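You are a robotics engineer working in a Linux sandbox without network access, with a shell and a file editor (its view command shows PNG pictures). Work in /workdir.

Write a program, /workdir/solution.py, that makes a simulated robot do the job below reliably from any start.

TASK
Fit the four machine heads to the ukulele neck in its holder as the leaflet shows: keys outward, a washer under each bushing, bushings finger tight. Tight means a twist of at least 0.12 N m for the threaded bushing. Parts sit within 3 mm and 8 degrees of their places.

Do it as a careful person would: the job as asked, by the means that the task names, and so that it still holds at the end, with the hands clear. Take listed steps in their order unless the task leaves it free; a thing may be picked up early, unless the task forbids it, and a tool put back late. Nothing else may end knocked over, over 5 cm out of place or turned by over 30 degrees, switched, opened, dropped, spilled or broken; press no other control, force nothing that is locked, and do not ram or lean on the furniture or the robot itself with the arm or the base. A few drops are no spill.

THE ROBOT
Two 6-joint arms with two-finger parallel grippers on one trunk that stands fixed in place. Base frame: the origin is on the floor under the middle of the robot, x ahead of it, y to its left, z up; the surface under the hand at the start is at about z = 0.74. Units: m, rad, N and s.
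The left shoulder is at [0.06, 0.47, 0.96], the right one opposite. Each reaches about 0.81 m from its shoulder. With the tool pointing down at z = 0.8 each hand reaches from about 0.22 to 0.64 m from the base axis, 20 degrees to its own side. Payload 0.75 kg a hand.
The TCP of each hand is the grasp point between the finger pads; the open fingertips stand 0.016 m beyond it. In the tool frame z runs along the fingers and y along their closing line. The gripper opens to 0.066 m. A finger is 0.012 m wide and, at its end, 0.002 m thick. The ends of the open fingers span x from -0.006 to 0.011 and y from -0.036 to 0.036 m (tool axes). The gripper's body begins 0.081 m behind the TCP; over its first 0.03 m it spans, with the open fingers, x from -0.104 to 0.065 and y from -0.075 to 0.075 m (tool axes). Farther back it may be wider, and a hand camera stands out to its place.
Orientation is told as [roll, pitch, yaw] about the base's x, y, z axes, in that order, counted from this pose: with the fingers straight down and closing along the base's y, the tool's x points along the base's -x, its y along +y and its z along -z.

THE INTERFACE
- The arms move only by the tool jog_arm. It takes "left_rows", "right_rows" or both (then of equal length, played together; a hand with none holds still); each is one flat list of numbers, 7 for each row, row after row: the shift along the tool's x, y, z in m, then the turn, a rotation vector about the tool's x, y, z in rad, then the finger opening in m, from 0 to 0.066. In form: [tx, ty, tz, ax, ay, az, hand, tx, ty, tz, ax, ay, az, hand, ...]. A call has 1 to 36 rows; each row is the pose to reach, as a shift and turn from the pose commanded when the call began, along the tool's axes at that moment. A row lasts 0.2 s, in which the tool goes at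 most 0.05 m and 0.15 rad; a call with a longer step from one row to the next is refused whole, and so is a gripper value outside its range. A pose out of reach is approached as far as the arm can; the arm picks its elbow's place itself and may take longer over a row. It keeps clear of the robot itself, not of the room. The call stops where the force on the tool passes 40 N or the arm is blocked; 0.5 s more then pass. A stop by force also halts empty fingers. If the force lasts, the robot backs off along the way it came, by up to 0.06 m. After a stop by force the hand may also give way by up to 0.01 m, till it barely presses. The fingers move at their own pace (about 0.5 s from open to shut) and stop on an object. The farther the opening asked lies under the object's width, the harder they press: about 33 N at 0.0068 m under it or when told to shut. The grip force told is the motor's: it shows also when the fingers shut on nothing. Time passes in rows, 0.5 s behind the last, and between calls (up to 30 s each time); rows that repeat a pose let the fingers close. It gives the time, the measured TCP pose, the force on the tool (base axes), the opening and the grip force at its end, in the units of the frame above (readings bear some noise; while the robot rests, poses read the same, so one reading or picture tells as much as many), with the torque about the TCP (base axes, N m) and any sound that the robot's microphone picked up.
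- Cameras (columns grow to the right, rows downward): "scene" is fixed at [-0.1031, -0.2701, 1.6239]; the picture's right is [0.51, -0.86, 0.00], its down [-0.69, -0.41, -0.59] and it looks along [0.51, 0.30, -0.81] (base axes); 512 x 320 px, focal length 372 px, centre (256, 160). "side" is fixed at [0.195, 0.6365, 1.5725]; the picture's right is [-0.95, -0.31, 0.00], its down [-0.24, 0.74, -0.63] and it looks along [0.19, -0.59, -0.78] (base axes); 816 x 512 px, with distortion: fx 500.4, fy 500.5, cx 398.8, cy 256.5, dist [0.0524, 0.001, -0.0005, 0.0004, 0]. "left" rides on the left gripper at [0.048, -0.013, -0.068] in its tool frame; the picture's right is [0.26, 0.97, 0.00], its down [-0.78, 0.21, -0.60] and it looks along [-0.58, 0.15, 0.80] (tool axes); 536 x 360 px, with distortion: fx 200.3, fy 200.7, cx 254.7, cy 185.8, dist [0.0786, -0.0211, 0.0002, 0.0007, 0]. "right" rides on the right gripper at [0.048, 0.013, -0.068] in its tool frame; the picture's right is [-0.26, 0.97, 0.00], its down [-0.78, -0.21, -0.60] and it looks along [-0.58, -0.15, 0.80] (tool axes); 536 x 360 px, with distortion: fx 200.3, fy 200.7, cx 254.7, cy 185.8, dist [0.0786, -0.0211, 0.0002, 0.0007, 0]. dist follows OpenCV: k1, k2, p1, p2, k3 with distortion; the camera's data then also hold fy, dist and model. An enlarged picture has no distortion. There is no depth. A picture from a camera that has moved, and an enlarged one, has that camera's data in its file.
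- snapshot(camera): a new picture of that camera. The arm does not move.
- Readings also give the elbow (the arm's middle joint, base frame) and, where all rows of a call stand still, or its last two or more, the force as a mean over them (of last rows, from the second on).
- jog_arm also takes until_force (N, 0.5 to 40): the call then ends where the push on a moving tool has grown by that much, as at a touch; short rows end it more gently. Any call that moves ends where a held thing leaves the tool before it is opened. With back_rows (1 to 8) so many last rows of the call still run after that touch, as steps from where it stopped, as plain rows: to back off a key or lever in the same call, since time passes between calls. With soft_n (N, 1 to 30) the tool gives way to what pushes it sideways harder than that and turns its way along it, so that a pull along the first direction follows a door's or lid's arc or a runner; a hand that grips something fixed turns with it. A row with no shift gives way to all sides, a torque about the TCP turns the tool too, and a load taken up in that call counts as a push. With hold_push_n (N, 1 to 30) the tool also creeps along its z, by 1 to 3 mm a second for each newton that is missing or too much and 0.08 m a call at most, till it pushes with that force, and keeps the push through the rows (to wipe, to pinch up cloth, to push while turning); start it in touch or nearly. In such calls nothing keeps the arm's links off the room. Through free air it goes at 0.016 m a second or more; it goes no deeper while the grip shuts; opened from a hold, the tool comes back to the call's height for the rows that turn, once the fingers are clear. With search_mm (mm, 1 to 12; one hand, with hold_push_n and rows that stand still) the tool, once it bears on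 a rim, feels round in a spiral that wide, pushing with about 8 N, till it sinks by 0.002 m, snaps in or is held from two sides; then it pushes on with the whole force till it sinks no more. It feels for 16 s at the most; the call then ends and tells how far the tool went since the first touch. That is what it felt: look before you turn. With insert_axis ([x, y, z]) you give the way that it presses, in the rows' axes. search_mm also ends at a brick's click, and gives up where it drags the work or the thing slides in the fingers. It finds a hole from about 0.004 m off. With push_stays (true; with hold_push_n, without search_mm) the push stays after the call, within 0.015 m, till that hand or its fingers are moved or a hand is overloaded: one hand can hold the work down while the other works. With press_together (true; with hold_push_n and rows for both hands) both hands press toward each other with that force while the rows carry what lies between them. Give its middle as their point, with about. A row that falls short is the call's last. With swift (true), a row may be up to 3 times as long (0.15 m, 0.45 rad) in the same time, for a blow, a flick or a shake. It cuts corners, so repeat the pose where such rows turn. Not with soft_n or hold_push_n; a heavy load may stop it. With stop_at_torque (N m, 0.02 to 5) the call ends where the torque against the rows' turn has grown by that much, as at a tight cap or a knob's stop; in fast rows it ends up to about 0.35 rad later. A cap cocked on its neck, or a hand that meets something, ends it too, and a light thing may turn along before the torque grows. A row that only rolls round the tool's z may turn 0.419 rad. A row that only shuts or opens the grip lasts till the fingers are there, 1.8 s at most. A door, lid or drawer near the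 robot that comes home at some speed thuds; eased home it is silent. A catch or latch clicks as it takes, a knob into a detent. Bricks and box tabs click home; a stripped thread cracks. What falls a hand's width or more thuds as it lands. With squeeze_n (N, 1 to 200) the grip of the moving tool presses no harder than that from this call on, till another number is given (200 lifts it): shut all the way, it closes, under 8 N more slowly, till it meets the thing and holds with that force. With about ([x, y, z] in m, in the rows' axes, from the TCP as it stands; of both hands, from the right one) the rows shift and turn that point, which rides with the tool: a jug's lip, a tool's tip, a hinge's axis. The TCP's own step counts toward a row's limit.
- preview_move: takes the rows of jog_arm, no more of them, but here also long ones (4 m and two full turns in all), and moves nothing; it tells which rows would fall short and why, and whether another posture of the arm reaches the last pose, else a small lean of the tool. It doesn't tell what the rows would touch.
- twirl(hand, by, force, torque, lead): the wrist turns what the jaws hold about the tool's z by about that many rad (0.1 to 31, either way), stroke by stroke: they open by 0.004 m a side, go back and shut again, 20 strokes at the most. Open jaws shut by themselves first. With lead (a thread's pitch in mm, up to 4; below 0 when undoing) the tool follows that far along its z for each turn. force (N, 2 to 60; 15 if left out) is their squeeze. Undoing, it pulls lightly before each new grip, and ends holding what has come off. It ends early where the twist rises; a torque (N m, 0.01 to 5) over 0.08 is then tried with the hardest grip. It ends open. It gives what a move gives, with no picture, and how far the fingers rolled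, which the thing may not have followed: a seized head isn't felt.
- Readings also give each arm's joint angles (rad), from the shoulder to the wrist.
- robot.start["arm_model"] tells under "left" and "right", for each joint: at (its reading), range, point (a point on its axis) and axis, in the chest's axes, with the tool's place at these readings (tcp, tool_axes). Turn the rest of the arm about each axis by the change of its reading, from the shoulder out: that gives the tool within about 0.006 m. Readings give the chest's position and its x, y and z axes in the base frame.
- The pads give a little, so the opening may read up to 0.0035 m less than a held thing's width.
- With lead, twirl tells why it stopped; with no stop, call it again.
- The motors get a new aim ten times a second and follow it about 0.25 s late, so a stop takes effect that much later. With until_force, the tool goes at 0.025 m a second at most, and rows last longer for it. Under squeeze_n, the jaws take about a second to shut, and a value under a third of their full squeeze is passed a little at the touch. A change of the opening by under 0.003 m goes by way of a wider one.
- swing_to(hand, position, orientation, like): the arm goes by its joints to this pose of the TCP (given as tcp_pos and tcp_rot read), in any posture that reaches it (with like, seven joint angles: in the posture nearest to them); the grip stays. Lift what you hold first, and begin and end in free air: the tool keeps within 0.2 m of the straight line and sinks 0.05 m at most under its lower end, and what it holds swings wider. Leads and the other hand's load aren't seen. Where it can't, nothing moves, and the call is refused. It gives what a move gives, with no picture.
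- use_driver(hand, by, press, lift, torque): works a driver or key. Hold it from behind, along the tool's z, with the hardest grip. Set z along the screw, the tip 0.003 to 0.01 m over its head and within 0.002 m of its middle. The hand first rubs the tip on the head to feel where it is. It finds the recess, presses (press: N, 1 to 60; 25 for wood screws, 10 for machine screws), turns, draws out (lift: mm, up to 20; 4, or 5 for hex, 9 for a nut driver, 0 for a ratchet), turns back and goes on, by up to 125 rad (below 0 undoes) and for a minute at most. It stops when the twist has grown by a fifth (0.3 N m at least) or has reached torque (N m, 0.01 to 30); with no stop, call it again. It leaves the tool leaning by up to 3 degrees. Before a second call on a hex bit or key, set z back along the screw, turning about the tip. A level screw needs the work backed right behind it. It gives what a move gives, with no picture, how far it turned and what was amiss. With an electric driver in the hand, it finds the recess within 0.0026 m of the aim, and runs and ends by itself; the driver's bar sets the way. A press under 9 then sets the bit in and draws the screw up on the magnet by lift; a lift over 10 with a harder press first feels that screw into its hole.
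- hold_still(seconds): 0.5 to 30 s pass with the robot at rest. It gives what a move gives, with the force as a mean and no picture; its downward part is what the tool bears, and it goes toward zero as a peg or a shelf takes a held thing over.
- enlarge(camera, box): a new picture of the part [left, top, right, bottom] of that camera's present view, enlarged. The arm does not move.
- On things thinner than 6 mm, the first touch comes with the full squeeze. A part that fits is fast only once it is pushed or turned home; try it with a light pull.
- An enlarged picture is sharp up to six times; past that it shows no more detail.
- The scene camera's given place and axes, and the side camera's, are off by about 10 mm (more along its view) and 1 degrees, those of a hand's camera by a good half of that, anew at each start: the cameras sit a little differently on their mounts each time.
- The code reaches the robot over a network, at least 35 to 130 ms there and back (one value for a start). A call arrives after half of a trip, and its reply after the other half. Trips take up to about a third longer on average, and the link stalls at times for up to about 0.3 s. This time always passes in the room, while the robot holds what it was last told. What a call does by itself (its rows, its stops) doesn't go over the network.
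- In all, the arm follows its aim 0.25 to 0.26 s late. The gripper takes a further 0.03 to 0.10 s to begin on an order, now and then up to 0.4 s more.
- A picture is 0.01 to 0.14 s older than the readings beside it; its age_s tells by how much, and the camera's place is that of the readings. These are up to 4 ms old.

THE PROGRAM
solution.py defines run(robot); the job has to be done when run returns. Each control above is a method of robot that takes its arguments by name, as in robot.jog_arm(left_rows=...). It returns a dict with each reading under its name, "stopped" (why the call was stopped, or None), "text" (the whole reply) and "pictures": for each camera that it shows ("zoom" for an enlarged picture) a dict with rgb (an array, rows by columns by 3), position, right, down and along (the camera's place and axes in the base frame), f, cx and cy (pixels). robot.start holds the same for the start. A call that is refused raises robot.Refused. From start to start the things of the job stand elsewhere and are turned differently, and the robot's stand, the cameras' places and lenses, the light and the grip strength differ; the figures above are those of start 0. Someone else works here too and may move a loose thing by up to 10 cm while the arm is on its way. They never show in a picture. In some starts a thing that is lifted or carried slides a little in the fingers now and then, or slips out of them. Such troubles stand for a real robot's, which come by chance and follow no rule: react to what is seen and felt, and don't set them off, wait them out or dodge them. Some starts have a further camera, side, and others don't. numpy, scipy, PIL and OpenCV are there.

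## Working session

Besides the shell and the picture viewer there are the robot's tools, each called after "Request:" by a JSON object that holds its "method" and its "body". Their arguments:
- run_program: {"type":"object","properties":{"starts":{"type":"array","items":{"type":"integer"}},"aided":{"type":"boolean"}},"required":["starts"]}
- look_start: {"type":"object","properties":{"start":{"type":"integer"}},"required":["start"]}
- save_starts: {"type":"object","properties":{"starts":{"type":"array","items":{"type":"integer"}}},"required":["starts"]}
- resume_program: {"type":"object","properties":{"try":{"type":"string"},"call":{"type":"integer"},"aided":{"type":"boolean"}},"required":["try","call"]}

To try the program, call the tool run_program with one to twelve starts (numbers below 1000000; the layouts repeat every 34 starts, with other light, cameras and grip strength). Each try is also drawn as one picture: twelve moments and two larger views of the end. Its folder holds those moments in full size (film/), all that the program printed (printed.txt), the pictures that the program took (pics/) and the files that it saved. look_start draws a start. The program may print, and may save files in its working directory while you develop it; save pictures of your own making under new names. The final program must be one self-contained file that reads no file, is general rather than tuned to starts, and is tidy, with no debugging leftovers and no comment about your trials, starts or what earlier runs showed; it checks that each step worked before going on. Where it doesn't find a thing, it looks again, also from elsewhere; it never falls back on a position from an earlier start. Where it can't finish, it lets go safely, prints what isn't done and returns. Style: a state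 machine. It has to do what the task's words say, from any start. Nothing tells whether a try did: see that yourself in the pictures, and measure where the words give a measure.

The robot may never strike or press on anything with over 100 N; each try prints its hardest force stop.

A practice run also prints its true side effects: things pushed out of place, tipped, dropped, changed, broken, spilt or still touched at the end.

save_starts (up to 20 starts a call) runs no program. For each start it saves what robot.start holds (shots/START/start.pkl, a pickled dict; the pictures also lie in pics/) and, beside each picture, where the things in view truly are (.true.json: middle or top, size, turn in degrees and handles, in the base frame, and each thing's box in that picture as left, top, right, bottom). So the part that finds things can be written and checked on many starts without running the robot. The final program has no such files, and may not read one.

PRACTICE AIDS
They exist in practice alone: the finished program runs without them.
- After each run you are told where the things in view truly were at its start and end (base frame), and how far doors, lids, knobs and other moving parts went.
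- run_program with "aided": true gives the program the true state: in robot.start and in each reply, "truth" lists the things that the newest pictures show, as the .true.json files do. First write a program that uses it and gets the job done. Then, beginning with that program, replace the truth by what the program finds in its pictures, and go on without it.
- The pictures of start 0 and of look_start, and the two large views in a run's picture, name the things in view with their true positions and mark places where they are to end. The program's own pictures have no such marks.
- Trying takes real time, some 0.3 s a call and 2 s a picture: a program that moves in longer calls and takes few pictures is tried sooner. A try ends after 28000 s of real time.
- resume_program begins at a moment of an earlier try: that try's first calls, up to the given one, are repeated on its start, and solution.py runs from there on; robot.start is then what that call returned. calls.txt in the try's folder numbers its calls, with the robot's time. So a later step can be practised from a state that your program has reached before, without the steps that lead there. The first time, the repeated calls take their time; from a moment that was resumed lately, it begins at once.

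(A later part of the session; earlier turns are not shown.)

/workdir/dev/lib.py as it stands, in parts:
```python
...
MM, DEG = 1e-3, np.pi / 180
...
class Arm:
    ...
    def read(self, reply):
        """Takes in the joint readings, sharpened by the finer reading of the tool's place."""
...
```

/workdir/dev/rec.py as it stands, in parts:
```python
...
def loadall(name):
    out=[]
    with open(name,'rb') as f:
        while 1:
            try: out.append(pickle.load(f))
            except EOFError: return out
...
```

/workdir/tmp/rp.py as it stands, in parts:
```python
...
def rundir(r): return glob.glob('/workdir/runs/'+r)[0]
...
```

```bash
cd /workdir && ls runs/034_start85/film runs/034_start85/pics | head -30; ls runs/034_start85/pics | tail -12; grep -n "leaflet\|chi" runs/034_start85/log.txt runs/034_start87/log.txt runs/034_start80/log.txt | cut -c1-330; python3 - <<'EOF'
import pickle,cv2,numpy as np
exec(open('/workdir/tmp/rp.py').read())
for run,ns in (('034_start85',(132,137,146,151,156,162,167,172,174)),('034_start80',(517,520,522))):
    L=[c for c in loadall(rundir(run)+'/rec.pkl') if c[2] is not None]
    for n in ns:
        r=L[n][2]; print(run,n,L[n][0],r['left_tcp_pos'],np.round(np.array(r['left_tcp_rot'])/DEG),r['left_force'],r['left_torque'],r['left_elbow'],list(r['pictures']))
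print(L[517][2]['text'])
EOF
```

```text
runs/034_start85/film:
00_0s.png
01_17s.png
02_43s.png
03_61s.png
04_90s.png
05_113s.png
06_147s.png
07_177s.png
08_222s.png
09_267s.png
10_336s.png
11_378s.png

runs/034_start85/pics:
000_left.json
000_left.png
000_right.json
000_right.png
000_scene.json
000_scene.png
000_side.json
000_side.png
003_zoom.json
003_zoom.png
006_zoom.json
006_zoom.png
007_zoom.json
007_zoom.png
011_zoom.json
175_zoom.json
175_zoom.png
185_zoom.json
185_zoom.png
190_zoom.json
190_zoom.png
195_zoom.json
195_zoom.png
202_zoom.json
202_zoom.png
207_zoom.json
207_zoom.png
runs/034_start85/log.txt:3:[6] leaflet 0.9 1.25 [642.9  146.45 739.1 ] mm [  0.42  -0.55 -86.86] deg
runs/034_start85/log.txt:20:[37] chi [array([2.9, 2.8, 3.5, 2. , 4.7, 1.2, 2.8, 2.3, 0.1]), array([2.4, 0.9, 2.6, 2.3, 2.3, 1.5, 1.4, 0.9])] [503.24  81.1  740.39] mm [  0.    0.  -88.7] deg [655.4  159.98 741.07] mm [  0.     0.   -86.67] deg
runs/034_start85/log.txt:31:[63] candidate machine head merit 0.57 lean 0
runs/034_start85/log.txt:32:[64] examine machine head merit 0.68 len 414 lean 0 [564.18 -86.91 765.29] [ 0.79 -0.57  0.17] mm [-0.01  0.04 -0.59] deg 
runs/034_start85/log.txt:33:[64] candidate machine head merit 0.57 lean 0
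runs/034_start85/log.txt:34:[65] examine machine head merit 0.57 len 392 lean 0 [469.86 -91.49 765.45] [-0.59 -0.16  0.18] mm [ 0.02 -0.02  0.32] deg 
runs/034_start85/log.txt:52:[81] candidate machine head merit 0.62 lean 0
runs/034_start85/log.txt:53:[82] examine machine head merit 0.62 len 388 lean 0 [ 636.68 -201.08  765.31] [-0.05  0.02  0.07] mm [-0.12  0.06  0.15] deg 
runs/034_start85/log.txt:54:[82] candidate machine head merit 0.45 lean 90
runs/034_start85/log.txt:55:[83] examine machine head merit 0.42 len 393 lean 90 [ 656.38 -284.33  755.08] [-5.32 -0.02 -0.52] mm [ 0.   -0.47 -0.  ] deg 
runs/034_start85/log.txt:56:[83] candidate machine head merit 0.38 lean 90
runs/034_start85/log.txt:57:[84] examine machine head merit 0.11 len 271 lean 90 [ 690.98 -296.13  768.85] [ 0.02 -0.59 -0.1 ] mm [-1.73 -0.01 -0.  ] deg 
runs/034_start85/log.txt:76:[103] candidate machine head merit 0.32 lean 90
runs/034_start85/log.txt:77:[104] examine machine head merit 0.19 len 346 lean 90 [306.51 150.89 794.44] [-0.14 -0.26 -0.39] mm [-0.19  0.03  0.1 ] deg 
runs/034_start85/log.txt:93:[125] candidate machine head merit 0.52 lean 0
runs/034_start85/log.txt:94:[126] examine machine head merit 0.66 len 407 lean 0 [ 450.42 -201.43  765.3 ] [ 0.65 -0.54 -0.11] mm [ 0.   -0.01  0.47] deg 
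runs/034_start85/log.txt:98:[129] STOCK [('washer board', [361, -146, 748], 0, ''), ('neck', [309, 219, 754], 1, ''), ('machine head', [563, -87, 765], 0, ''), ('machine head', [469, -91, 766], 0, ''), ('washer', [335, -213, 758], 0, ''), ('washer', [335, -168, 758], 0, ''), ('washer', [336, -123, 758], 0, ''), ('washer', [336, 
runs/034_start87/log.txt:3:[6] leaflet 0.88 1.44 [671.11  82.52 741.47] mm [  0.36  -0.05 -88.13] deg
runs/034_start87/log.txt:20:[37] chi [array([2.1, 3.2, 2. , 2.2, 1.6, 9.2, 2.7, 4. , 1. ]), array([7.2, 4.5, 0.4, 6.1, 2.1, 3.9, 2.4, 0.8])] [504.46  68.89 739.99] mm [  0.     0.   -90.37] deg [675.38  74.77 739.47] mm [  0.     0.   -89.83] deg
runs/034_start87/log.txt:27:[57] candidate machine head merit 0.64 lean 0
runs/034_start87/log.txt:28:[58] examine machine head merit 0.66 len 414 lean 0 [ 505.   -126.95  765.14] [-0.29 -0.17  0.33] mm [ 0.09 -0.02 -0.23] deg 
runs/034_start87/log.txt:29:[58] candidate machine head merit 0.58 lean 0
runs/034_start87/log.txt:30:[59] examine machine head merit 0.61 len 410 lean 0 [419.23 -89.52 765.31] [0.36 0.06 0.31] mm [-0.02 -0.04 -0.18] deg 
runs/034_start87/log.txt:46:[72] candidate machine head merit 0.37 lean 90
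runs/034_start87/log.txt:47:[73] examine machine head merit 0.33 len 357 lean 90 [326.7  169.32 781.87] [-2.55 -0.01  1.63] mm [ 0.09  2.62 -0.02] deg 
runs/034_start87/log.txt:66:[85] candidate machine head merit 0.40 lean 90
runs/034_start87/log.txt:67:[86] examine machine head merit 0.29 len 390 lean 90 [322.98 326.65 780.55] [ 0.43 -0.08  0.17] mm [ 0.03 -1.16  0.01] deg 
runs/034_start87/log.txt:74:[89] candidate machine head merit 0.35 lean 90
runs/034_start87/log.txt:75:[90] examine machine head merit 0.30 len 391 lean 90 [323.75 342.3  780.73] [-0.09  0.04  0.01] mm [ 0.02 -0.08 -0.01] deg 
runs/034_start87/log.txt:82:[93] candidate machine head merit 0.32 lean 90
runs/034_start87/log.txt:83:[94] examine machine head merit 0.28 len 391 lean 90 [318.92 312.95 781.91] [-1.47  0.    0.08] mm [0.02 0.21 0.01] deg 
runs/034_start87/log.txt:84:[94] candidate machine head merit 0.33 lean 138
runs/034_start87/log.txt:85:[95] examine machine head merit 0.26 len 296 lean 138 [338.14 349.65 775.86] [-0.43 -0.21  0.31] mm [-0.98 -0.02 -1.08] deg 
runs/034_start87/log.txt:88:[99] candidate machine head merit 0.50 lean 90
runs/034_start87/log.txt:89:[100] examine machine head merit 0.48 len 394 lean 90 [351.25 384.19 780.57] [ 0.54 -0.01 -0.24] mm [ 0.12 -0.65  0.01] deg 
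runs/034_start87/log.txt:92:[101] candidate machine head merit 0.34 lean 0
runs/034_start87/log.txt:93:[102] examine machine head merit 0.28 len 298 lean 0 [339.41 271.42 792.16] [ 0.04 -0.5   0.09] mm [ 0.04 -0.09 -1.82] deg 
runs/034_start87/log.txt:96:[103] candidate machine head merit 0.32 lean 0
runs/034_start87/log.txt:97:[104] examine machine head merit 0.27 len 285 lean 0 [341.64 292.59 790.86] [-0.    0.09 -0.06] mm [ 0.09  0.08 -1.77] deg 
runs/034_start87/log.txt:109:[115] candidate machine head merit 0.68 lean 0
runs/034_start87/log.txt:110:[116] examine machine head merit 0.69 len 394 lean 0 [ 582.22 -200.82  765.1 ] [ 0.36 -0.01  0.3 ] mm [-0.   -0.13 -0.63] deg 
runs/034_start87/log.txt:114:[119] candidate machine head merit 0.64 lean 0
runs/034_start87/log.txt:115:[120] examine machine head merit 0.65 len 399 lean 0 [ 435.51 -226.28  765.2 ] [-0.17  0.37  0.18] mm [ 0.21  0.16 -0.04] deg 
runs/034_start87/log.txt:116:[120] candidate machine head merit 0.42 lean 138
runs/034_start87/log.txt:117:[121] examine machine head merit 0.65 len 183 lean 0 [ 452.23 -226.05  749.9 ] [22.77  4.26 32.97] mm [167.91  -1.3  -64.22] deg 
runs/034_start87/log.txt:121:[124] candidate machine head merit 0.32 lean 90
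runs/034_start87/log.txt:122:[125] examine machine head merit 0.25 len 391 lean 90 [ 422.98 -318.47  754.7 ] [1.23 0.15 0.18] mm [-0.09  0.15  0.  ] deg 
runs/034_start87/log.txt:133:[136] candidate machine head merit 0.38 lean 138
runs/034_start87/log.txt:134:[137] examine machine head merit 0.23 len 211 lean 138 [523.31  26.02 773.99] [-0.18  0.35  0.17] mm [ 0.11 -0.02  0.11] deg 
runs/034_start87/log.txt:142:[145] candidate machine head merit 0.34 lean 90
runs/034_start87/log.txt:143:[146] examine machine head merit 0.36 len 361 lean 90 [ 550.65 -472.67  768.53] [-0.02 -0.32 -2.41] mm [ 0.12 -0.06  0.01] deg 
runs/034_start87/log.txt:145:[149] STOCK [('washer board', [306, -169, 748], 0, ''), ('neck', [324, 202, 754], 0, ''), ('machine head', [505, -127, 765], 0, ''), ('machine head', [419, -90, 766], 0, ''), ('bushing', [405, -37, 747], 0, ''), ('washer', [281, -147, 759], 0, ''), ('washer', [282, -192, 758], 0, ''), ('washer', [282
runs/034_start87/log.txt:166:[169] PLAN machine head right post 0 cost 6.1 from [ 582.55 -200.94  765.44] lean 0 tilt 40 to [527.29  41.74 757.99] lean 0
runs/034_start87/log.txt:168:[173] examine machine head merit 0.71 len 391 lean 0 [ 582.55 -200.94  765.44] [-2.24 -0.11  0.3 ] mm [-0.1  -0.03 -0.23] deg 
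runs/034_start87/log.txt:173:[179] inhand machine head merit 0.51 0.009 [-0.07  0.33 -0.27] mm [ 0.11 -0.01  0.05] deg
runs/034_start87/log.txt:175:[179] PLAN machine head right post 0 cost 4.2 held to [527.29  41.74 757.99] lean 0
runs/034_start87/log.txt:177:[182] inhand machine head merit 0.60 0.009 [ 1.06  1.42 -0.41] mm [-0.18  0.37 -1.19] deg
runs/034_start87/log.txt:182:[186] SUNK machine head right 0 0 tilt 40 [-0.06 -0.08  8.99] [-0.33  0.11  2.99] BLOCKED
runs/034_start87/log.txt:186:[191] SUNK machine head right 0 1 tilt 41 [ 0.35 -0.1   8.88] [0.84 1.37 5.02] BLOCKED
runs/034_start87/log.txt:190:[196] SUNK machine head right 0 2 tilt 40 [-0.36 -0.81  8.27] [-0.1  -0.31  2.16] in
runs/034_start87/log.txt:193:[199] fitted machine head 0 merit 0.55 [-1.09 -0.87  0.57] lean 0.3 yaw 0.8
runs/034_start87/log.txt:195:[199] PLAN machine head right post 1 cost 3.5 from [418.9  -89.63 765.63] lean 0 tilt 30 to [481.29  42.04 757.99] lean 0
runs/034_start87/log.txt:197:[202] examine machine head merit 0.59 len 325 lean 0 [418.9  -89.63 765.63] [-0.79  0.02 -0.8 ] mm [0.01 0.21 2.63] deg 
runs/034_start87/log.txt:203:[209] inhand machine head merit 0.49 0.0088 [-1.22 -2.55 -0.97] mm [-2.74  0.86 -1.03] deg
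runs/034_start87/log.txt:205:[209] PLAN machine head right post 1 cost 2.8 held to [481.29  42.04 757.99] lean 0
runs/034_start87/log.txt:207:[212] inhand machine head merit 0.61 0.0088 [0.37 1.21 1.17] mm [ 1.98 -0.78  0.82] deg
runs/034_start87/log.txt:211:[215] SUNK machine head right 1 0 tilt 30 [-0.02 -0.25  7.37] [0.97 1.29 3.95] BLOCKED
runs/034_start87/log.txt:220:[225] SUNK machine head right 1 1 tilt 30 [0.01 0.4  8.96] [1.56 2.03 4.34] BLOCKED
runs/034_start87/log.txt:236:[242] SUNK machine head right 1 2 tilt 30 [-0.61  0.7   7.28] [-0.14  0.67 -0.43] in
runs/034_start87/log.txt:239:[245] fitted machine head 1 merit 0.57 [-0.02  0.1  -0.82] lean 0.1 yaw 0.4
runs/034_start87/log.txt:241:[245] PLAN machine head right post None cost 7.4 from [ 504.65 -127.17  765.48] lean 0 tilt 0 to [ 405.45 -101.11  739.99] lean 0
runs/034_start87/log.txt:243:[248] examine machine head merit 0.55 len 396 lean 0 [ 504.65 -127.17  765.48] [ 0.88 -0.29 -0.37] mm [-0.13 -0.04 -0.1 ] deg 
runs/034_start87/log.txt:248:[254] inhand machine head merit 0.68 0.009 [-0.2  -0.27  0.46] mm [ 0.34 -0.32 -0.4 ] deg
runs/034_start87/log.txt:250:[254] PLAN machine head right post None cost 10.1 held to [ 411.6  -134.96  739.99] lean 0
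runs/034_start87/log.txt:252:[257] inhand machine head merit 0.43 0.009 [ 0.87  0.68 -4.82] mm [-2.73  1.86  0.15] deg
runs/034_start87/log.txt:259:[264] PLAN machine head left post 2 cost 6.0 from [ 420.   -149.51  764.99] lean 0 tilt 40 to [527.63  95.74 757.99] lean 0
runs/034_start87/log.txt:261:[268] examine machine head merit 0.64 len 285 lean 0 [ 420.   -149.51  764.99] [-3.31  4.58  0.32] mm [ 0.02  0.12 -0.85] deg 
runs/034_start87/log.txt:262:[270] examine machine head merit 0.72 len 260 lean 0 [ 422.11 -144.53  765.28] [-0.49 -0.31  0.16] mm [0.08 0.04 0.17] deg 
runs/034_start87/log.txt:266:[275] inhand machine head merit 0.53 0.0088 [ 1.18 -0.29  0.1 ] mm [-0.39  0.6   0.79] deg
runs/034_start87/log.txt:268:[275] PLAN machine head left post 2 cost 3.9 held to [527.63  95.74 757.99] lean 0
runs/034_start87/log.txt:270:[278] inhand machine head merit 0.54 0.0088 [-0.33  0.07  0.11] mm [ 0.03 -0.79 -0.25] deg
runs/034_start87/log.txt:280:[287] SUNK machine head left 2 0 tilt 40 [-0.04  0.62  9.21] [ 2.54 -1.39  6.36] BLOCKED
runs/034_start87/log.txt:285:[293] SUNK machine head left 2 1 tilt 40 [-0.58  0.04  7.99] [ 2.26 -2.86  6.46] BLOCKED
runs/034_start87/log.txt:290:[299] SUNK machine head left 2 2 tilt 40 [-0.28 -1.08  8.72] [ 1.6  -1.14  6.13] BLOCKED
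runs/034_start87/log.txt:291:[302] inhand machine head merit 0.53 0.0088 [-1.16  0.14  0.19] mm [ 0.21  1.41 -0.23] deg
runs/034_start87/log.txt:296:[306] SUNK machine head left 2 3 tilt 41 [0.19 0.77 8.96] [ 1.45 -0.73  6.27] BLOCKED
runs/034_start87/log.txt:302:[313] SUNK machine head left 2 4 tilt 41 [-0.35  0.1   9.47] [ 0.59 -0.22  0.72] in
runs/034_start87/log.txt:305:[316] fitted machine head 2 merit 0.59 [-1.12  0.1   1.06] lean 0.7 yaw -0.2
runs/034_start87/log.txt:307:[316] SETBACK no machine head can be taken to its place
runs/034_start87/log.txt:310:[317] SETBACK no machine head can be taken to its place
runs/034_start87/log.txt:313:[318] SETBACK no machine head can be taken to its place
runs/034_start87/log.txt:316:[319] SETBACK no machine head can be taken to its place
runs/034_start87/log.txt:319:[320] SETBACK no machine head can be taken to its place
runs/034_start87/log.txt:322:[321] SETBACK no machine head can be taken to its place
runs/034_start87/log.txt:325:[322] SETBACK no machine head can be taken to its place
runs/034_start87/log.txt:328:[323] SETBACK no machine head can be taken to its place
runs/034_start80/log.txt:3:[6] leaflet 0.83 1.33 [659.1  228.99 743.48] mm [  1.06   0.47 -87.05] deg
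runs/034_start80/log.txt:20:[37] chi [array([2.5, 4.2, 5. , 2.3, 3.7, 2.6, 2.8, 3.8, 2.1]), array([4.8, 3.1, 2.5, 3.5, 2. , 2.4, 3.1, 0.7])] [498.68 130.28 739.84] mm [  0.     0.   -88.96] deg [641.93 263.58 739.72] mm [  0.     0.   -80.47] deg
runs/034_start80/log.txt:27:[47] candidate machine head merit 0.57 lean 0
runs/034_start80/log.txt:28:[48] examine machine head merit 0.59 len 400 lean 0 [528.05 -68.56 764.71] [ 0.94  0.36 -0.14] mm [-0.09  0.04  0.57] deg 
runs/034_start80/log.txt:29:[48] candidate machine head merit 0.46 lean 0
runs/034_start80/log.txt:30:[49] examine machine head merit 0.65 len 412 lean 0 [529.34  15.77 764.91] [-0.19 -1.09  0.39] mm [-0.03 -0.02 -0.79] deg 
runs/034_start80/log.txt:46:[58] candidate machine head merit 0.33 lean 90
runs/034_start80/log.txt:47:[59] examine machine head merit 0.29 len 358 lean 90 [ 241.71 -191.96  754.53] [ 0.33 -0.02  0.63] mm [0.07 0.13 0.  ] deg 
runs/034_start80/log.txt:59:[70] candidate machine head merit 0.36 lean 90
runs/034_start80/log.txt:60:[71] examine machine head merit 0.34 len 220 lean 138 [288.44 246.93 781.9 ] [  1.68 -21.71  17.91] mm [-86.52 -34.88  30.86] deg 
runs/034_start80/log.txt:66:[80] candidate machine head merit 0.32 lean 138
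runs/034_start80/log.txt:67:[81] examine machine head merit 0.17 len 317 lean 138 [316.73 341.75 774.96] [-0.16  0.36  0.18] mm [-0.58 -0.02 -0.6 ] deg 
runs/034_start80/log.txt:72:[87] candidate machine head merit 0.61 lean 0
runs/034_start80/log.txt:73:[88] examine machine head merit 0.60 len 413 lean 0 [614.79  10.69 764.88] [ 0.35  0.41 -0.13] mm [-0.08 -0.06  0.08] deg 
runs/034_start80/log.txt:75:[90] candidate machine head merit 0.53 lean 0
runs/034_start80/log.txt:76:[91] examine machine head merit 0.48 len 424 lean 0 [ 450.66 -102.27  764.65] [ 0.19 -0.38 -0.18] mm [-0.03  0.03  0.48] deg 
runs/034_start80/log.txt:84:[102] candidate machine head merit 0.36 lean 90
runs/034_start80/log.txt:85:[103] examine machine head merit 0.25 len 379 lean 90 [ 644.92 -252.23  754.57] [-0.25  0.01 -0.34] mm [-0.04 -0.17 -0.02] deg 
runs/034_start80/log.txt:89:[106] candidate machine head merit 0.33 lean 90
runs/034_start80/log.txt:90:[107] examine machine head merit 0.29 len 357 lean 90 [ 420.34 -251.08  754.51] [-0.46  0.01 -1.37] mm [-0.06  0.41 -0.  ] deg 
runs/034_start80/log.txt:93:[111] candidate machine head merit 0.31 lean 90
runs/034_start80/log.txt:94:[112] examine machine head merit 0.28 len 357 lean 90 [ 617.27 -229.91  754.53] [0.15 0.02 0.12] mm [-0.04  0.05 -0.  ] deg 
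runs/034_start80/log.txt:96:[114] candidate machine head merit 0.32 lean 90
< truncated lines 162-217 >
...rt80/log.txt:307:[335] PLAN machine head left post None cost 12.1 from [614.34  10.36 764.77] lean 0 tilt 50 to [390.   240.78 739.84] lean 0
runs/034_start80/log.txt:309:[339] examine machine head merit 0.40 len 314 lean 0 [614.34  10.36 764.77] [-4.27  4.25  0.92] mm [-0.08  0.03  0.86] deg 
runs/034_start80/log.txt:310:[341] examine machine head merit 0.46 len 146 lean 0 [616.82   4.65 765.68] [0.3  0.73 0.18] mm [-0.01  0.01 -0.45] deg 
runs/034_start80/log.txt:311:[341] SETBACK the machine head is no longer there
runs/034_start80/log.txt:315:[345] fitted machine head 0 merit 0.55 [-1.49  0.53  1.17] lean 0.4 yaw -1.2
runs/034_start80/log.txt:317:[346] fitted machine head 1 merit 0.56 [-0.5   0.31  0.15] lean 0.9 yaw -0.6
runs/034_start80/log.txt:319:[347] fitted machine head 2 merit 0.60 [-0.72 -0.04  0.42] lean 0.4 yaw 0.3
runs/034_start80/log.txt:321:[348] fitted machine head 3 merit 0.21 [-0.7   0.02 -1.98] lean 0.7 yaw 1.2
runs/034_start80/log.txt:330:[360] candidate machine head merit 0.31 lean 0
runs/034_start80/log.txt:331:[361] examine machine head merit 0.15 len 401 lean 0 [448.88 161.6  789.93] [ 0.72 -0.66 -0.16] mm [-0.02 -0.03  2.57] deg 
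runs/034_start80/log.txt:350:[377] candidate machine head merit 0.37 lean 90
runs/034_start80/log.txt:351:[378] examine machine head merit 0.31 len 406 lean 90 [ 357.93 -247.68  754.6 ] [-0.63  0.    0.29] mm [-0.    0.35  0.01] deg 
runs/034_start80/log.txt:352:[378] candidate machine head merit 0.43 lean 90
runs/034_start80/log.txt:353:[379] examine machine head merit 0.23 len 311 lean 90 [ 391.58 -245.28  754.57] [2.57 0.03 0.1 ] mm [ 0.04 -3.39 -0.  ] deg 
runs/034_start80/log.txt:362:[386] candidate machine head merit 0.34 lean 90
runs/034_start80/log.txt:363:[387] examine machine head merit 0.22 len 375 lean 90 [ 480.37 -249.77  768.31] [-0.01  0.35 -0.31] mm [ 1.6   0.13 -0.01] deg 
runs/034_start80/log.txt:368:[392] candidate machine head merit 0.53 lean 0
runs/034_start80/log.txt:369:[393] examine machine head merit 0.64 len 412 lean 0 [614.98  10.23 764.8 ] [ 0.25  0.18 -0.29] mm [-0.09 -0.03  0.15] deg 
runs/034_start80/log.txt:395:[425] STOCK [('washer board', [339, -93, 748], 0, ''), ('neck', [295, 307, 753], 0, ''), ('bushing', [401, 82, 747], 0, ''), ('bushing', [268, 53, 746], 0, ''), ('washer', [312, -25, 757], 0, ''), ('washer', [312, -70, 758], 0, ''), ('bushing', [258, -134, 746], 0, ''), ('washer', [315, -161, 758], 0
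runs/034_start80/log.txt:397:[425] PLAN machine head left post None cost 11.5 from [614.67  10.07 764.52] lean 0 tilt 50 to [380.   353.5  739.84] lean 0
runs/034_start80/log.txt:399:[428] examine machine head merit 0.34 len 169 lean 0 [614.67  10.07 764.52] [ 1.95  1.47 -0.02] mm [ -0.02   0.05 -10.18] deg 
runs/034_start80/log.txt:400:[428] SETBACK the machine head is no longer there
runs/034_start80/log.txt:404:[432] fitted machine head 0 merit 0.54 [-1.33  0.58  0.83] lean 0.6 yaw -1.3
runs/034_start80/log.txt:406:[433] fitted machine head 1 merit 0.55 [-0.52  0.37  0.53] lean 0.6 yaw 0.9
runs/034_start80/log.txt:408:[434] fitted machine head 2 merit 0.58 [-0.84 -0.04  0.6 ] lean 0.3 yaw 0.5
runs/034_start80/log.txt:410:[435] fitted machine head 3 merit 0.22 [ 0.17  0.76 -2.31] lean 1.7 yaw 0.3
runs/034_start80/log.txt:452:[478] candidate machine head merit 0.33 lean 138
runs/034_start80/log.txt:453:[479] examine machine head merit 0.65 len 321 lean 0 [621.36  10.36 749.81] [14.99 -2.3  39.84] mm [167.93  -0.78 -64.35] deg 
runs/034_start80/log.txt:457:[486] candidate machine head merit 0.34 lean 90
runs/034_start80/log.txt:458:[487] examine machine head merit 0.20 len 327 lean 90 [ 240.66 -193.12  754.54] [ 0.18 -0.   -0.05] mm [0.04 0.03 0.  ] deg 
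runs/034_start80/log.txt:483:[512] candidate machine head merit 0.35 lean 90
runs/034_start80/log.txt:484:[513] examine machine head merit 0.33 len 253 lean 138 [287.92 239.67 793.58] [28.15  0.76 10.33] mm [  -0.09 -131.93    0.07] deg 
runs/034_start80/log.txt:485:[513] STOCK [('washer board', [338, -93, 748], 0, ''), ('neck', [296, 307, 754], 0, ''), ('bushing', [402, 81, 746], 0, ''), ('bushing', [269, 52, 747], 0, ''), ('washer', [311, -26, 757], 0, ''), ('washer', [312, -71, 757], 0, ''), ('bushing', [258, -135, 747], 0, ''), ('washer', [314, -162, 757], 0
runs/034_start80/log.txt:487:[513] PLAN machine head left post None cost 11.7 from [615.33  10.   764.98] lean 0 tilt 50 to [398.4  271.08 739.84] lean 0
runs/034_start80/log.txt:489:[516] examine machine head merit 0.37 len 251 lean 0 [615.33  10.   764.98] [-3.88 -1.33  0.2 ] mm [-0.    0.05 -2.56] deg 
runs/034_start80/log.txt:494:[518] PLAN machine head left post None cost 19.2 from [619.69  10.63 765.16] lean 0 tilt 50 to [398.4  271.08 739.84] lean 0
runs/034_start80/log.txt:496:[521] examine machine head merit 0.47 len 161 lean 0 [619.69  10.63 765.16] [-0.07  0.27  0.41] mm [-0.01  0.03  1.91] deg 
runs/034_start80/log.txt:502:[524] PLAN machine head left post None cost 13.6 from [619.43   9.83 765.56] lean 0 tilt 50 to [390.   239.73 739.84] lean 0
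runs/034_start80/log.txt:504:[527] examine machine head merit 0.22 len 139 lean 0 [619.43   9.83 765.56] [ 0.66  2.1  -0.2 ] mm [-0.   -0.   -2.96] deg 
runs/034_start80/log.txt:505:[527] SETBACK the machine head is no longer there
runs/034_start80/log.txt:509:[531] fitted machine head 0 merit 0.55 [-1.5   0.55  1.14] lean 0.4 yaw -1.1
runs/034_start80/log.txt:511:[532] fitted machine head 1 merit 0.53 [-0.5   0.16 -0.16] lean 1.0 yaw 0.8
runs/034_start80/log.txt:513:[533] fitted machine head 2 merit 0.61 [-0.8  -0.11  0.5 ] lean 0.3 yaw 0.2
runs/034_start80/log.txt:515:[534] fitted machine head 3 merit 0.19 [ 0.49  0.92 -1.69] lean 2.3 yaw 0.5
runs/034_start80/log.txt:524:[545] candidate machine head merit 0.31 lean 0
runs/034_start80/log.txt:525:[546] examine machine head merit 0.20 len 402 lean 0 [451.39 160.75 788.76] [ 0.24  0.12 -0.01] mm [ 0.    0.01 -0.16] deg 
runs/034_start80/log.txt:552:[569] candidate machine head merit 0.34 lean 90
runs/034_start80/log.txt:553:[570] examine machine head merit 0.20 len 375 lean 90 [ 481.79 -248.8   768.43] [ 0.02  0.9  -0.32] mm [ 2.14  0.03 -0.01] deg 
runs/034_start80/log.txt:554:[570] candidate machine head merit 0.32 lean 90
runs/034_start80/log.txt:555:[571] examine machine head merit 0.26 len 400 lean 90 [ 462.96 -248.61  754.57] [ 0.16 -0.03  0.07] mm [-0.06  0.75 -0.02] deg 
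runs/034_start80/log.txt:559:[574] candidate machine head merit 0.33 lean 90
runs/034_start80/log.txt:560:[575] examine machine head merit 0.34 len 373 lean 90 [ 639.26 -259.77  754.51] [-0.62 -0.08  0.29] mm [ 0.05 -0.17 -0.01] deg 
runs/034_start80/log.txt:564:[578] candidate machine head merit 0.33 lean 90
runs/034_start80/log.txt:565:[579] examine machine head merit 0.35 len 378 lean 90 [ 689.07 -244.01  754.56] [-0.55  0.04 -0.28] mm [ 0.04 -0.05  0.01] deg 
runs/034_start80/log.txt:571:[583] candidate machine head merit 0.34 lean 90
runs/034_start80/log.txt:572:[584] examine machine head merit 0.25 len 377 lean 90 [ 689.87 -276.39  754.51] [ 0.78 -0.    0.3 ] mm [-0.05 -0.96 -0.02] deg 
runs/034_start80/log.txt:574:[586] candidate machine head merit 0.53 lean 0
runs/034_start80/log.txt:575:[587] examine machine head merit 0.52 len 416 lean 0 [615.48  10.27 764.85] [0.24 0.37 0.15] mm [-0.01  0.    0.2 ] deg 
runs/034_start80/log.txt:590:[609] candidate machine head merit 0.35 lean 90
runs/034_start80/log.txt:591:[610] examine machine head merit 0.30 len 313 lean 90 [276.24 241.26 779.94] [-0.01  0.03 -0.04] mm [-0.06 -1.15 -0.  ] deg 
runs/034_start80/log.txt:595:[614] STOCK [('washer board', [338, -93, 748], 0, ''), ('neck', [295, 307, 754], 0, ''), ('bushing', [401, 81, 747], 0, ''), ('bushing', [268, 52, 746], 0, ''), ('washer', [311, -70, 758], 0, ''), ('washer', [311, -26, 758], 0, ''), ('bushing', [257, -135, 746], 0, ''), ('washer', [315, -161, 758], 0
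runs/034_start80/log.txt:597:[614] PLAN machine head left post None cost 12.1 from [615.11   9.94 765.01] lean 0 tilt 50 to [380.   239.87 739.84] lean 0
runs/034_start80/log.txt:599:[618] examine machine head merit 0.28 len 214 lean 0 [615.11   9.94 765.01] [-2.86  2.16 -0.06] mm [  0.04  -0.01 -13.88] deg 
runs/034_start80/log.txt:600:[618] SETBACK the machine head is no longer there
runs/034_start80/log.txt:604:[622] fitted machine head 0 merit 0.54 [-1.51  0.55  1.2 ] lean 0.4 yaw -1.0
runs/034_start80/log.txt:606:[623] fitted machine head 1 merit 0.59 [-0.46  0.32  0.15] lean 0.9 yaw -0.6
runs/034_start80/log.txt:608:[624] fitted machine head 2 merit 0.60 [-0.74 -0.1   0.43] lean 0.4 yaw 0.3
runs/034_start80/log.txt:610:[625] fitted machine head 3 merit 0.18 [ 0.42  0.81 -1.85] lean 2.2 yaw 0.0
runs/034_start80/log.txt:619:[636] candidate machine head merit 0.31 lean 0
runs/034_start80/log.txt:620:[637] examine machine head merit 0.17 len 396 lean 0 [451.04 160.65 789.91] [ 0.27  0.01 -0.06] mm [-0.01  0.01  0.2 ] deg 
runs/034_start80/log.txt:646:[661] candidate machine head merit 0.35 lean 90
runs/034_start80/log.txt:647:[662] examine machine head merit 0.31 len 377 lean 90 [ 657.71 -256.45  754.53] [-0.47 -0.02  0.29] mm [ 0.04 -0.16 -0.  ] deg 
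runs/034_start80/log.txt:649:[664] candidate machine head merit 0.57 lean 0
runs/034_start80/log.txt:650:[665] examine machine head merit 0.58 len 410 lean 0 [615.74  10.35 764.85] [ 0.39  0.35 -0.23] mm [-0.1   0.04  0.68] deg 
runs/034_start80/log.txt:693:[707] STOCK [('washer board', [339, -93, 748], 0, ''), ('neck', [296, 306, 753], 1, ''), ('bushing', [401, 81, 746], 0, ''), ('bushing', [269, 52, 746], 0, ''), ('washer', [312, -71, 758], 0, ''), ('washer', [311, -26, 758], 0, ''), ('bushing', [258, -134, 747], 0, ''), ('washer', [314, -161, 758], 0
runs/034_start80/log.txt:695:[707] PLAN machine head left post None cost 12.7 from [615.16   9.94 764.61] lean 0 tilt 50 to [380.   343.42 739.84] lean 0
runs/034_start80/log.txt:697:[710] examine machine head merit 0.21 len 209 lean 0 [615.16   9.94 764.61] [-2.49  1.57  0.11] mm [ 0.04 -0.03 -3.48] deg 
runs/034_start80/log.txt:698:[710] SETBACK the machine head is no longer there
runs/034_start80/log.txt:702:[714] fitted machine head 0 merit 0.53 [-1.43  0.48  1.09] lean 0.4 yaw -1.1
runs/034_start80/log.txt:704:[715] fitted machine head 1 merit 0.57 [-0.48  0.33  0.04] lean 1.0 yaw -0.6
runs/034_start80/log.txt:706:[716] fitted machine head 2 merit 0.59 [-0.87 -0.08  0.55] lean 0.5 yaw 0.2
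runs/034_start80/log.txt:708:[717] fitted machine head 3 merit 0.17 [ 0.85  0.42 -2.28] lean 0.5 yaw 1.6
runs/034_start80/log.txt:743:[751] candidate machine head merit 0.32 lean 90
runs/034_start80/log.txt:744:[752] examine machine head merit 0.22 len 375 lean 90 [ 479.27 -250.06  768.33] [-0.03  0.56 -0.23] mm [ 0.5   0.11 -0.05] deg 
runs/034_start80/log.txt:745:[752] candidate machine head merit 0.31 lean 90
runs/034_start80/log.txt:746:[753] examine machine head merit 0.22 len 402 lean 90 [ 460.97 -253.48  754.49] [-1.43  0.01  0.19] mm [ 0.    1.37 -0.01] deg 
runs/034_start80/log.txt:747:[753] candidate machine head merit 0.31 lean 90
runs/034_start80/log.txt:748:[754] examine machine head merit 0.30 len 387 lean 90 [ 351.49 -289.2   754.53] [ 1.43  0.05 -0.6 ] mm [ 0.08 -1.58  0.01] deg 
runs/034_start80/log.txt:757:[761] candidate machine head merit 0.56 lean 0
runs/034_start80/log.txt:758:[762] examine machine head merit 0.61 len 413 lean 0 [615.02  10.22 764.85] [ 0.19 -0.03 -0.14] mm [-0.09  0.05  0.75] deg 
runs/034_start80/log.txt:775:[789] candidate machine head merit 0.42 lean 90
runs/034_start80/log.txt:776:[790] examine machine head merit 0.33 len 377 lean 90 [ 710.04 -248.97  754.59] [-6.67  0.03 -1.79] mm [-0.05  1.02  0.01] deg 
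runs/034_start80/log.txt:781:[792] STOCK [('washer board', [338, -93, 748], 0, ''), ('neck', [295, 307, 754], 0, ''), ('bushing', [401, 82, 747], 0, ''), ('bushing', [268, 52, 746], 0, ''), ('washer', [311, -70, 758], 0, ''), ('washer', [310, -25, 758], 0, ''), ('bushing', [258, -134, 746], 0, ''), ('washer', [315, -161, 758], 0
runs/034_start80/log.txt:783:[792] PLAN machine head left post None cost 13.2 from [614.74  10.07 764.69] lean 0 tilt 50 to [380.   343.46 739.84] lean 0
runs/034_start80/log.txt:785:[796] examine machine head merit 0.29 len 214 lean 0 [614.74  10.07 764.69] [3.64 1.35 0.23] mm [-0.05  0.06 -9.29] deg 
runs/034_start80/log.txt:786:[796] SETBACK the machine head is no longer there
034_start85 132 jog_arm [0.6047, 0.0073, 0.8226] [ -3. -40. -14.] [0.5, 0.3, 0.8] [0.11, -0.01, -0.04] [0.272, 0.2582, 1.0203] []
034_start85 137 jog_arm [0.6083, 0.0012, 0.8214] [ -5. -42. -13.] [4.5, -4.9, -0.9] [-0.14, -0.26, -0.12] [0.2719, 0.258, 1.018] []
034_start85 146 jog_arm [0.6083, 0.0087, 0.776] [ -2. -40. -39.] [11.1, -10.1, -2.1] [0.25, 0.17, -0.01] [0.2911, 0.2769, 1.0151] []
034_start85 151 jog_arm [0.61, 0.0048, 0.7969] [ -2. -40. -29.] [-0.6, -0.2, 0.7] [-0.06, -0.26, -0.04] [0.2841, 0.2691, 1.0171] []
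034_start85 156 jog_arm [0.6106, 0.0041, 0.8032] [ -2. -40. -29.] [-6.9, 6.5, 1.6] [-0.11, -0.23, -0.05] [0.2839, 0.2689, 1.0179] []
034_start85 162 jog_arm [0.6084, 0.0061, 0.7867] [ -2. -40. -29.] [7.4, -7.5, -0.9] [0.16, 0.05, 0.01] [0.2831, 0.269, 1.0158] []
034_start85 167 jog_arm [0.611, 0.0057, 0.792] [ -1. -40. -34.] [1.5, -2.1, -0.2] [-0.06, -0.16, -0.01] [0.2871, 0.2731, 1.017] []
034_start85 172 jog_arm [0.6073, 0.0094, 0.7783] [ -1. -39. -34.] [-19.2, 17.5, 7.2] [0.1, 0.2, 0.05] [0.288, 0.273, 1.015] []
034_start85 174 jog_arm [0.6076, 0.0089, 0.777] [ -1. -39. -34.] [1.4, -0.9, 3.5] [0.12, 0.17, 0.01] [0.288, 0.273, 1.015] []
034_start80 517 jog_arm [0.643, -0.0044, 0.8239] [ -3. -55. -32.] [5.5, -4.1, 0.1] [-0.1, 0.0, 0.0] [0.2892, 0.2771, 1.021] []
034_start80 520 jog_arm [0.6362, 0.0009, 0.8324] [ -3. -53. -32.] [2.4, -1.9, 3.1] [0.21, 0.08, -0.01] [0.287, 0.28, 1.0371] []
034_start80 522 jog_arm [0.6424, -0.0049, 0.8234] [ -4. -55. -30.] [-19.5, 19.1, 14.3] [0.1, 0.2, 0.03] [0.2882, 0.276, 1.021] []
time: 969.8
left_tcp_pos: [0.643, -0.0044, 0.8239]
left_tcp_rot: [-0.059, -0.962, -0.554]
left_force: [5.5, -4.1, 0.1]
left_torque: [-0.1, 0.0, 0.0]
left_finger_gap: 0.0244
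left_grasp_force: 0.0
left_joint angles: [0.698, 1.175, 0.0, 0.677, -0.182, 0.333, 0.253]
left_elbow: [0.2892, 0.2771, 1.021]
right_tcp_pos: [0.2959, -0.4599, 1.0015]
right_tcp_rot: [0.009, -0.016, 0.192]
right_force: [1.6, 0.2, 0.3]
right_torque: [0.03, -0.06, -0.04]
right_finger_gap: 0.066
right_grasp_force: 0.1
right_joint angles: [0.033, -0.396, 0.0, 2.164, 0.012, 1.361, -0.162]
right_elbow: [-0.0008, -0.4721, 1.2599]
left joints allow a turn about the tool's z of: [3.316, -2.793]
chest position: [-0.0, -0.0001, 0.96]
chest axes: [[1.0, 0.0, 0.0], [0.0, 1.0, 0.0], [0.0, 0.0, 1.0]]
stops so far: 1, the hardest at 40 N
stopped in row 5 (left hand): the force on the tool passed its limit at 40 N (the readings are from after the stop); the commanded pose is now the measured one
```

View /workdir/runs/034_start85/film.png

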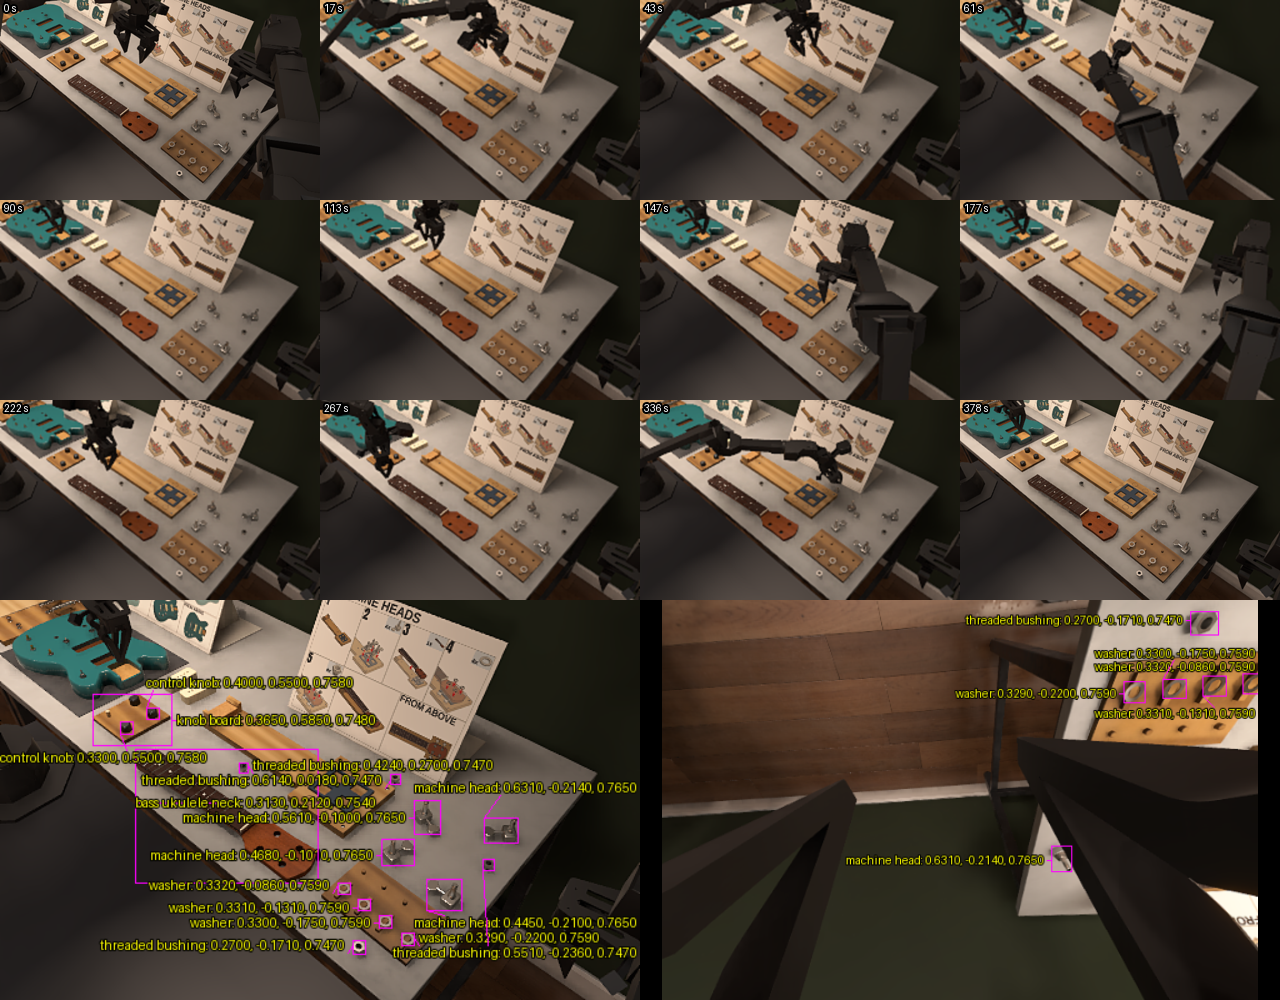

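```bash
cd /workdir; wc -l src/*.py; cat build.py; ls runs | tail -30
```

```text
   103 src/p1_geometry.py
   119 src/p2_shapes.py
    85 src/p2b_things.py
   220 src/p3_vision.py
   302 src/p4_arm.py
   162 src/p5_bench.py
   186 src/p6_parts.py
   270 src/p7_bench.py
   539 src/p8_job.py
  1986 total
"""build.py [final | dev | tail.py]: joins src/p*.py; dev and a tail add the recorder; final strips the #dev lines"""
import glob, sys
body=''.join(open(f).read().rstrip('\n')+'\n\n\n' for f in sorted(glob.glob('/workdir/src/p*.py'))).rstrip('\n')+'\n'
open('/workdir/dev/lib.py','w').write(body)
if len(sys.argv)>1:
    if sys.argv[1]=='final':
        body=''.join(l for l in body.splitlines(True) if not l.rstrip().endswith('#dev'))
    else:
        tail='' if sys.argv[1]=='dev' else open(sys.argv[1]).read()
        body='import os\nos.environ["OMP_NUM_THREADS"]=os.environ["OPENBLAS_NUM_THREADS"]="1"\n'+body+'\n\n'+open('/workdir/dev/rec.py').read()+'\n\n'+tail+'\n\nrun=recorded(run)\n'
    open('/workdir/solution.py','w').write(body)
    import runpy; runpy.run_path('/workdir/solution.py')
030_start43
030_start53
031_start0
031_start11
031_start16
031_start2
031_start3
031_start6
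032_start0
032_start11
032_start6
033_start1
033_start13
033_start14
033_start15
033_start18
033_start5
033_start8
034_start69
034_start70
034_start71
034_start72
034_start73
034_start76
034_start78
034_start80
034_start83
034_start84
034_start85
034_start87
```

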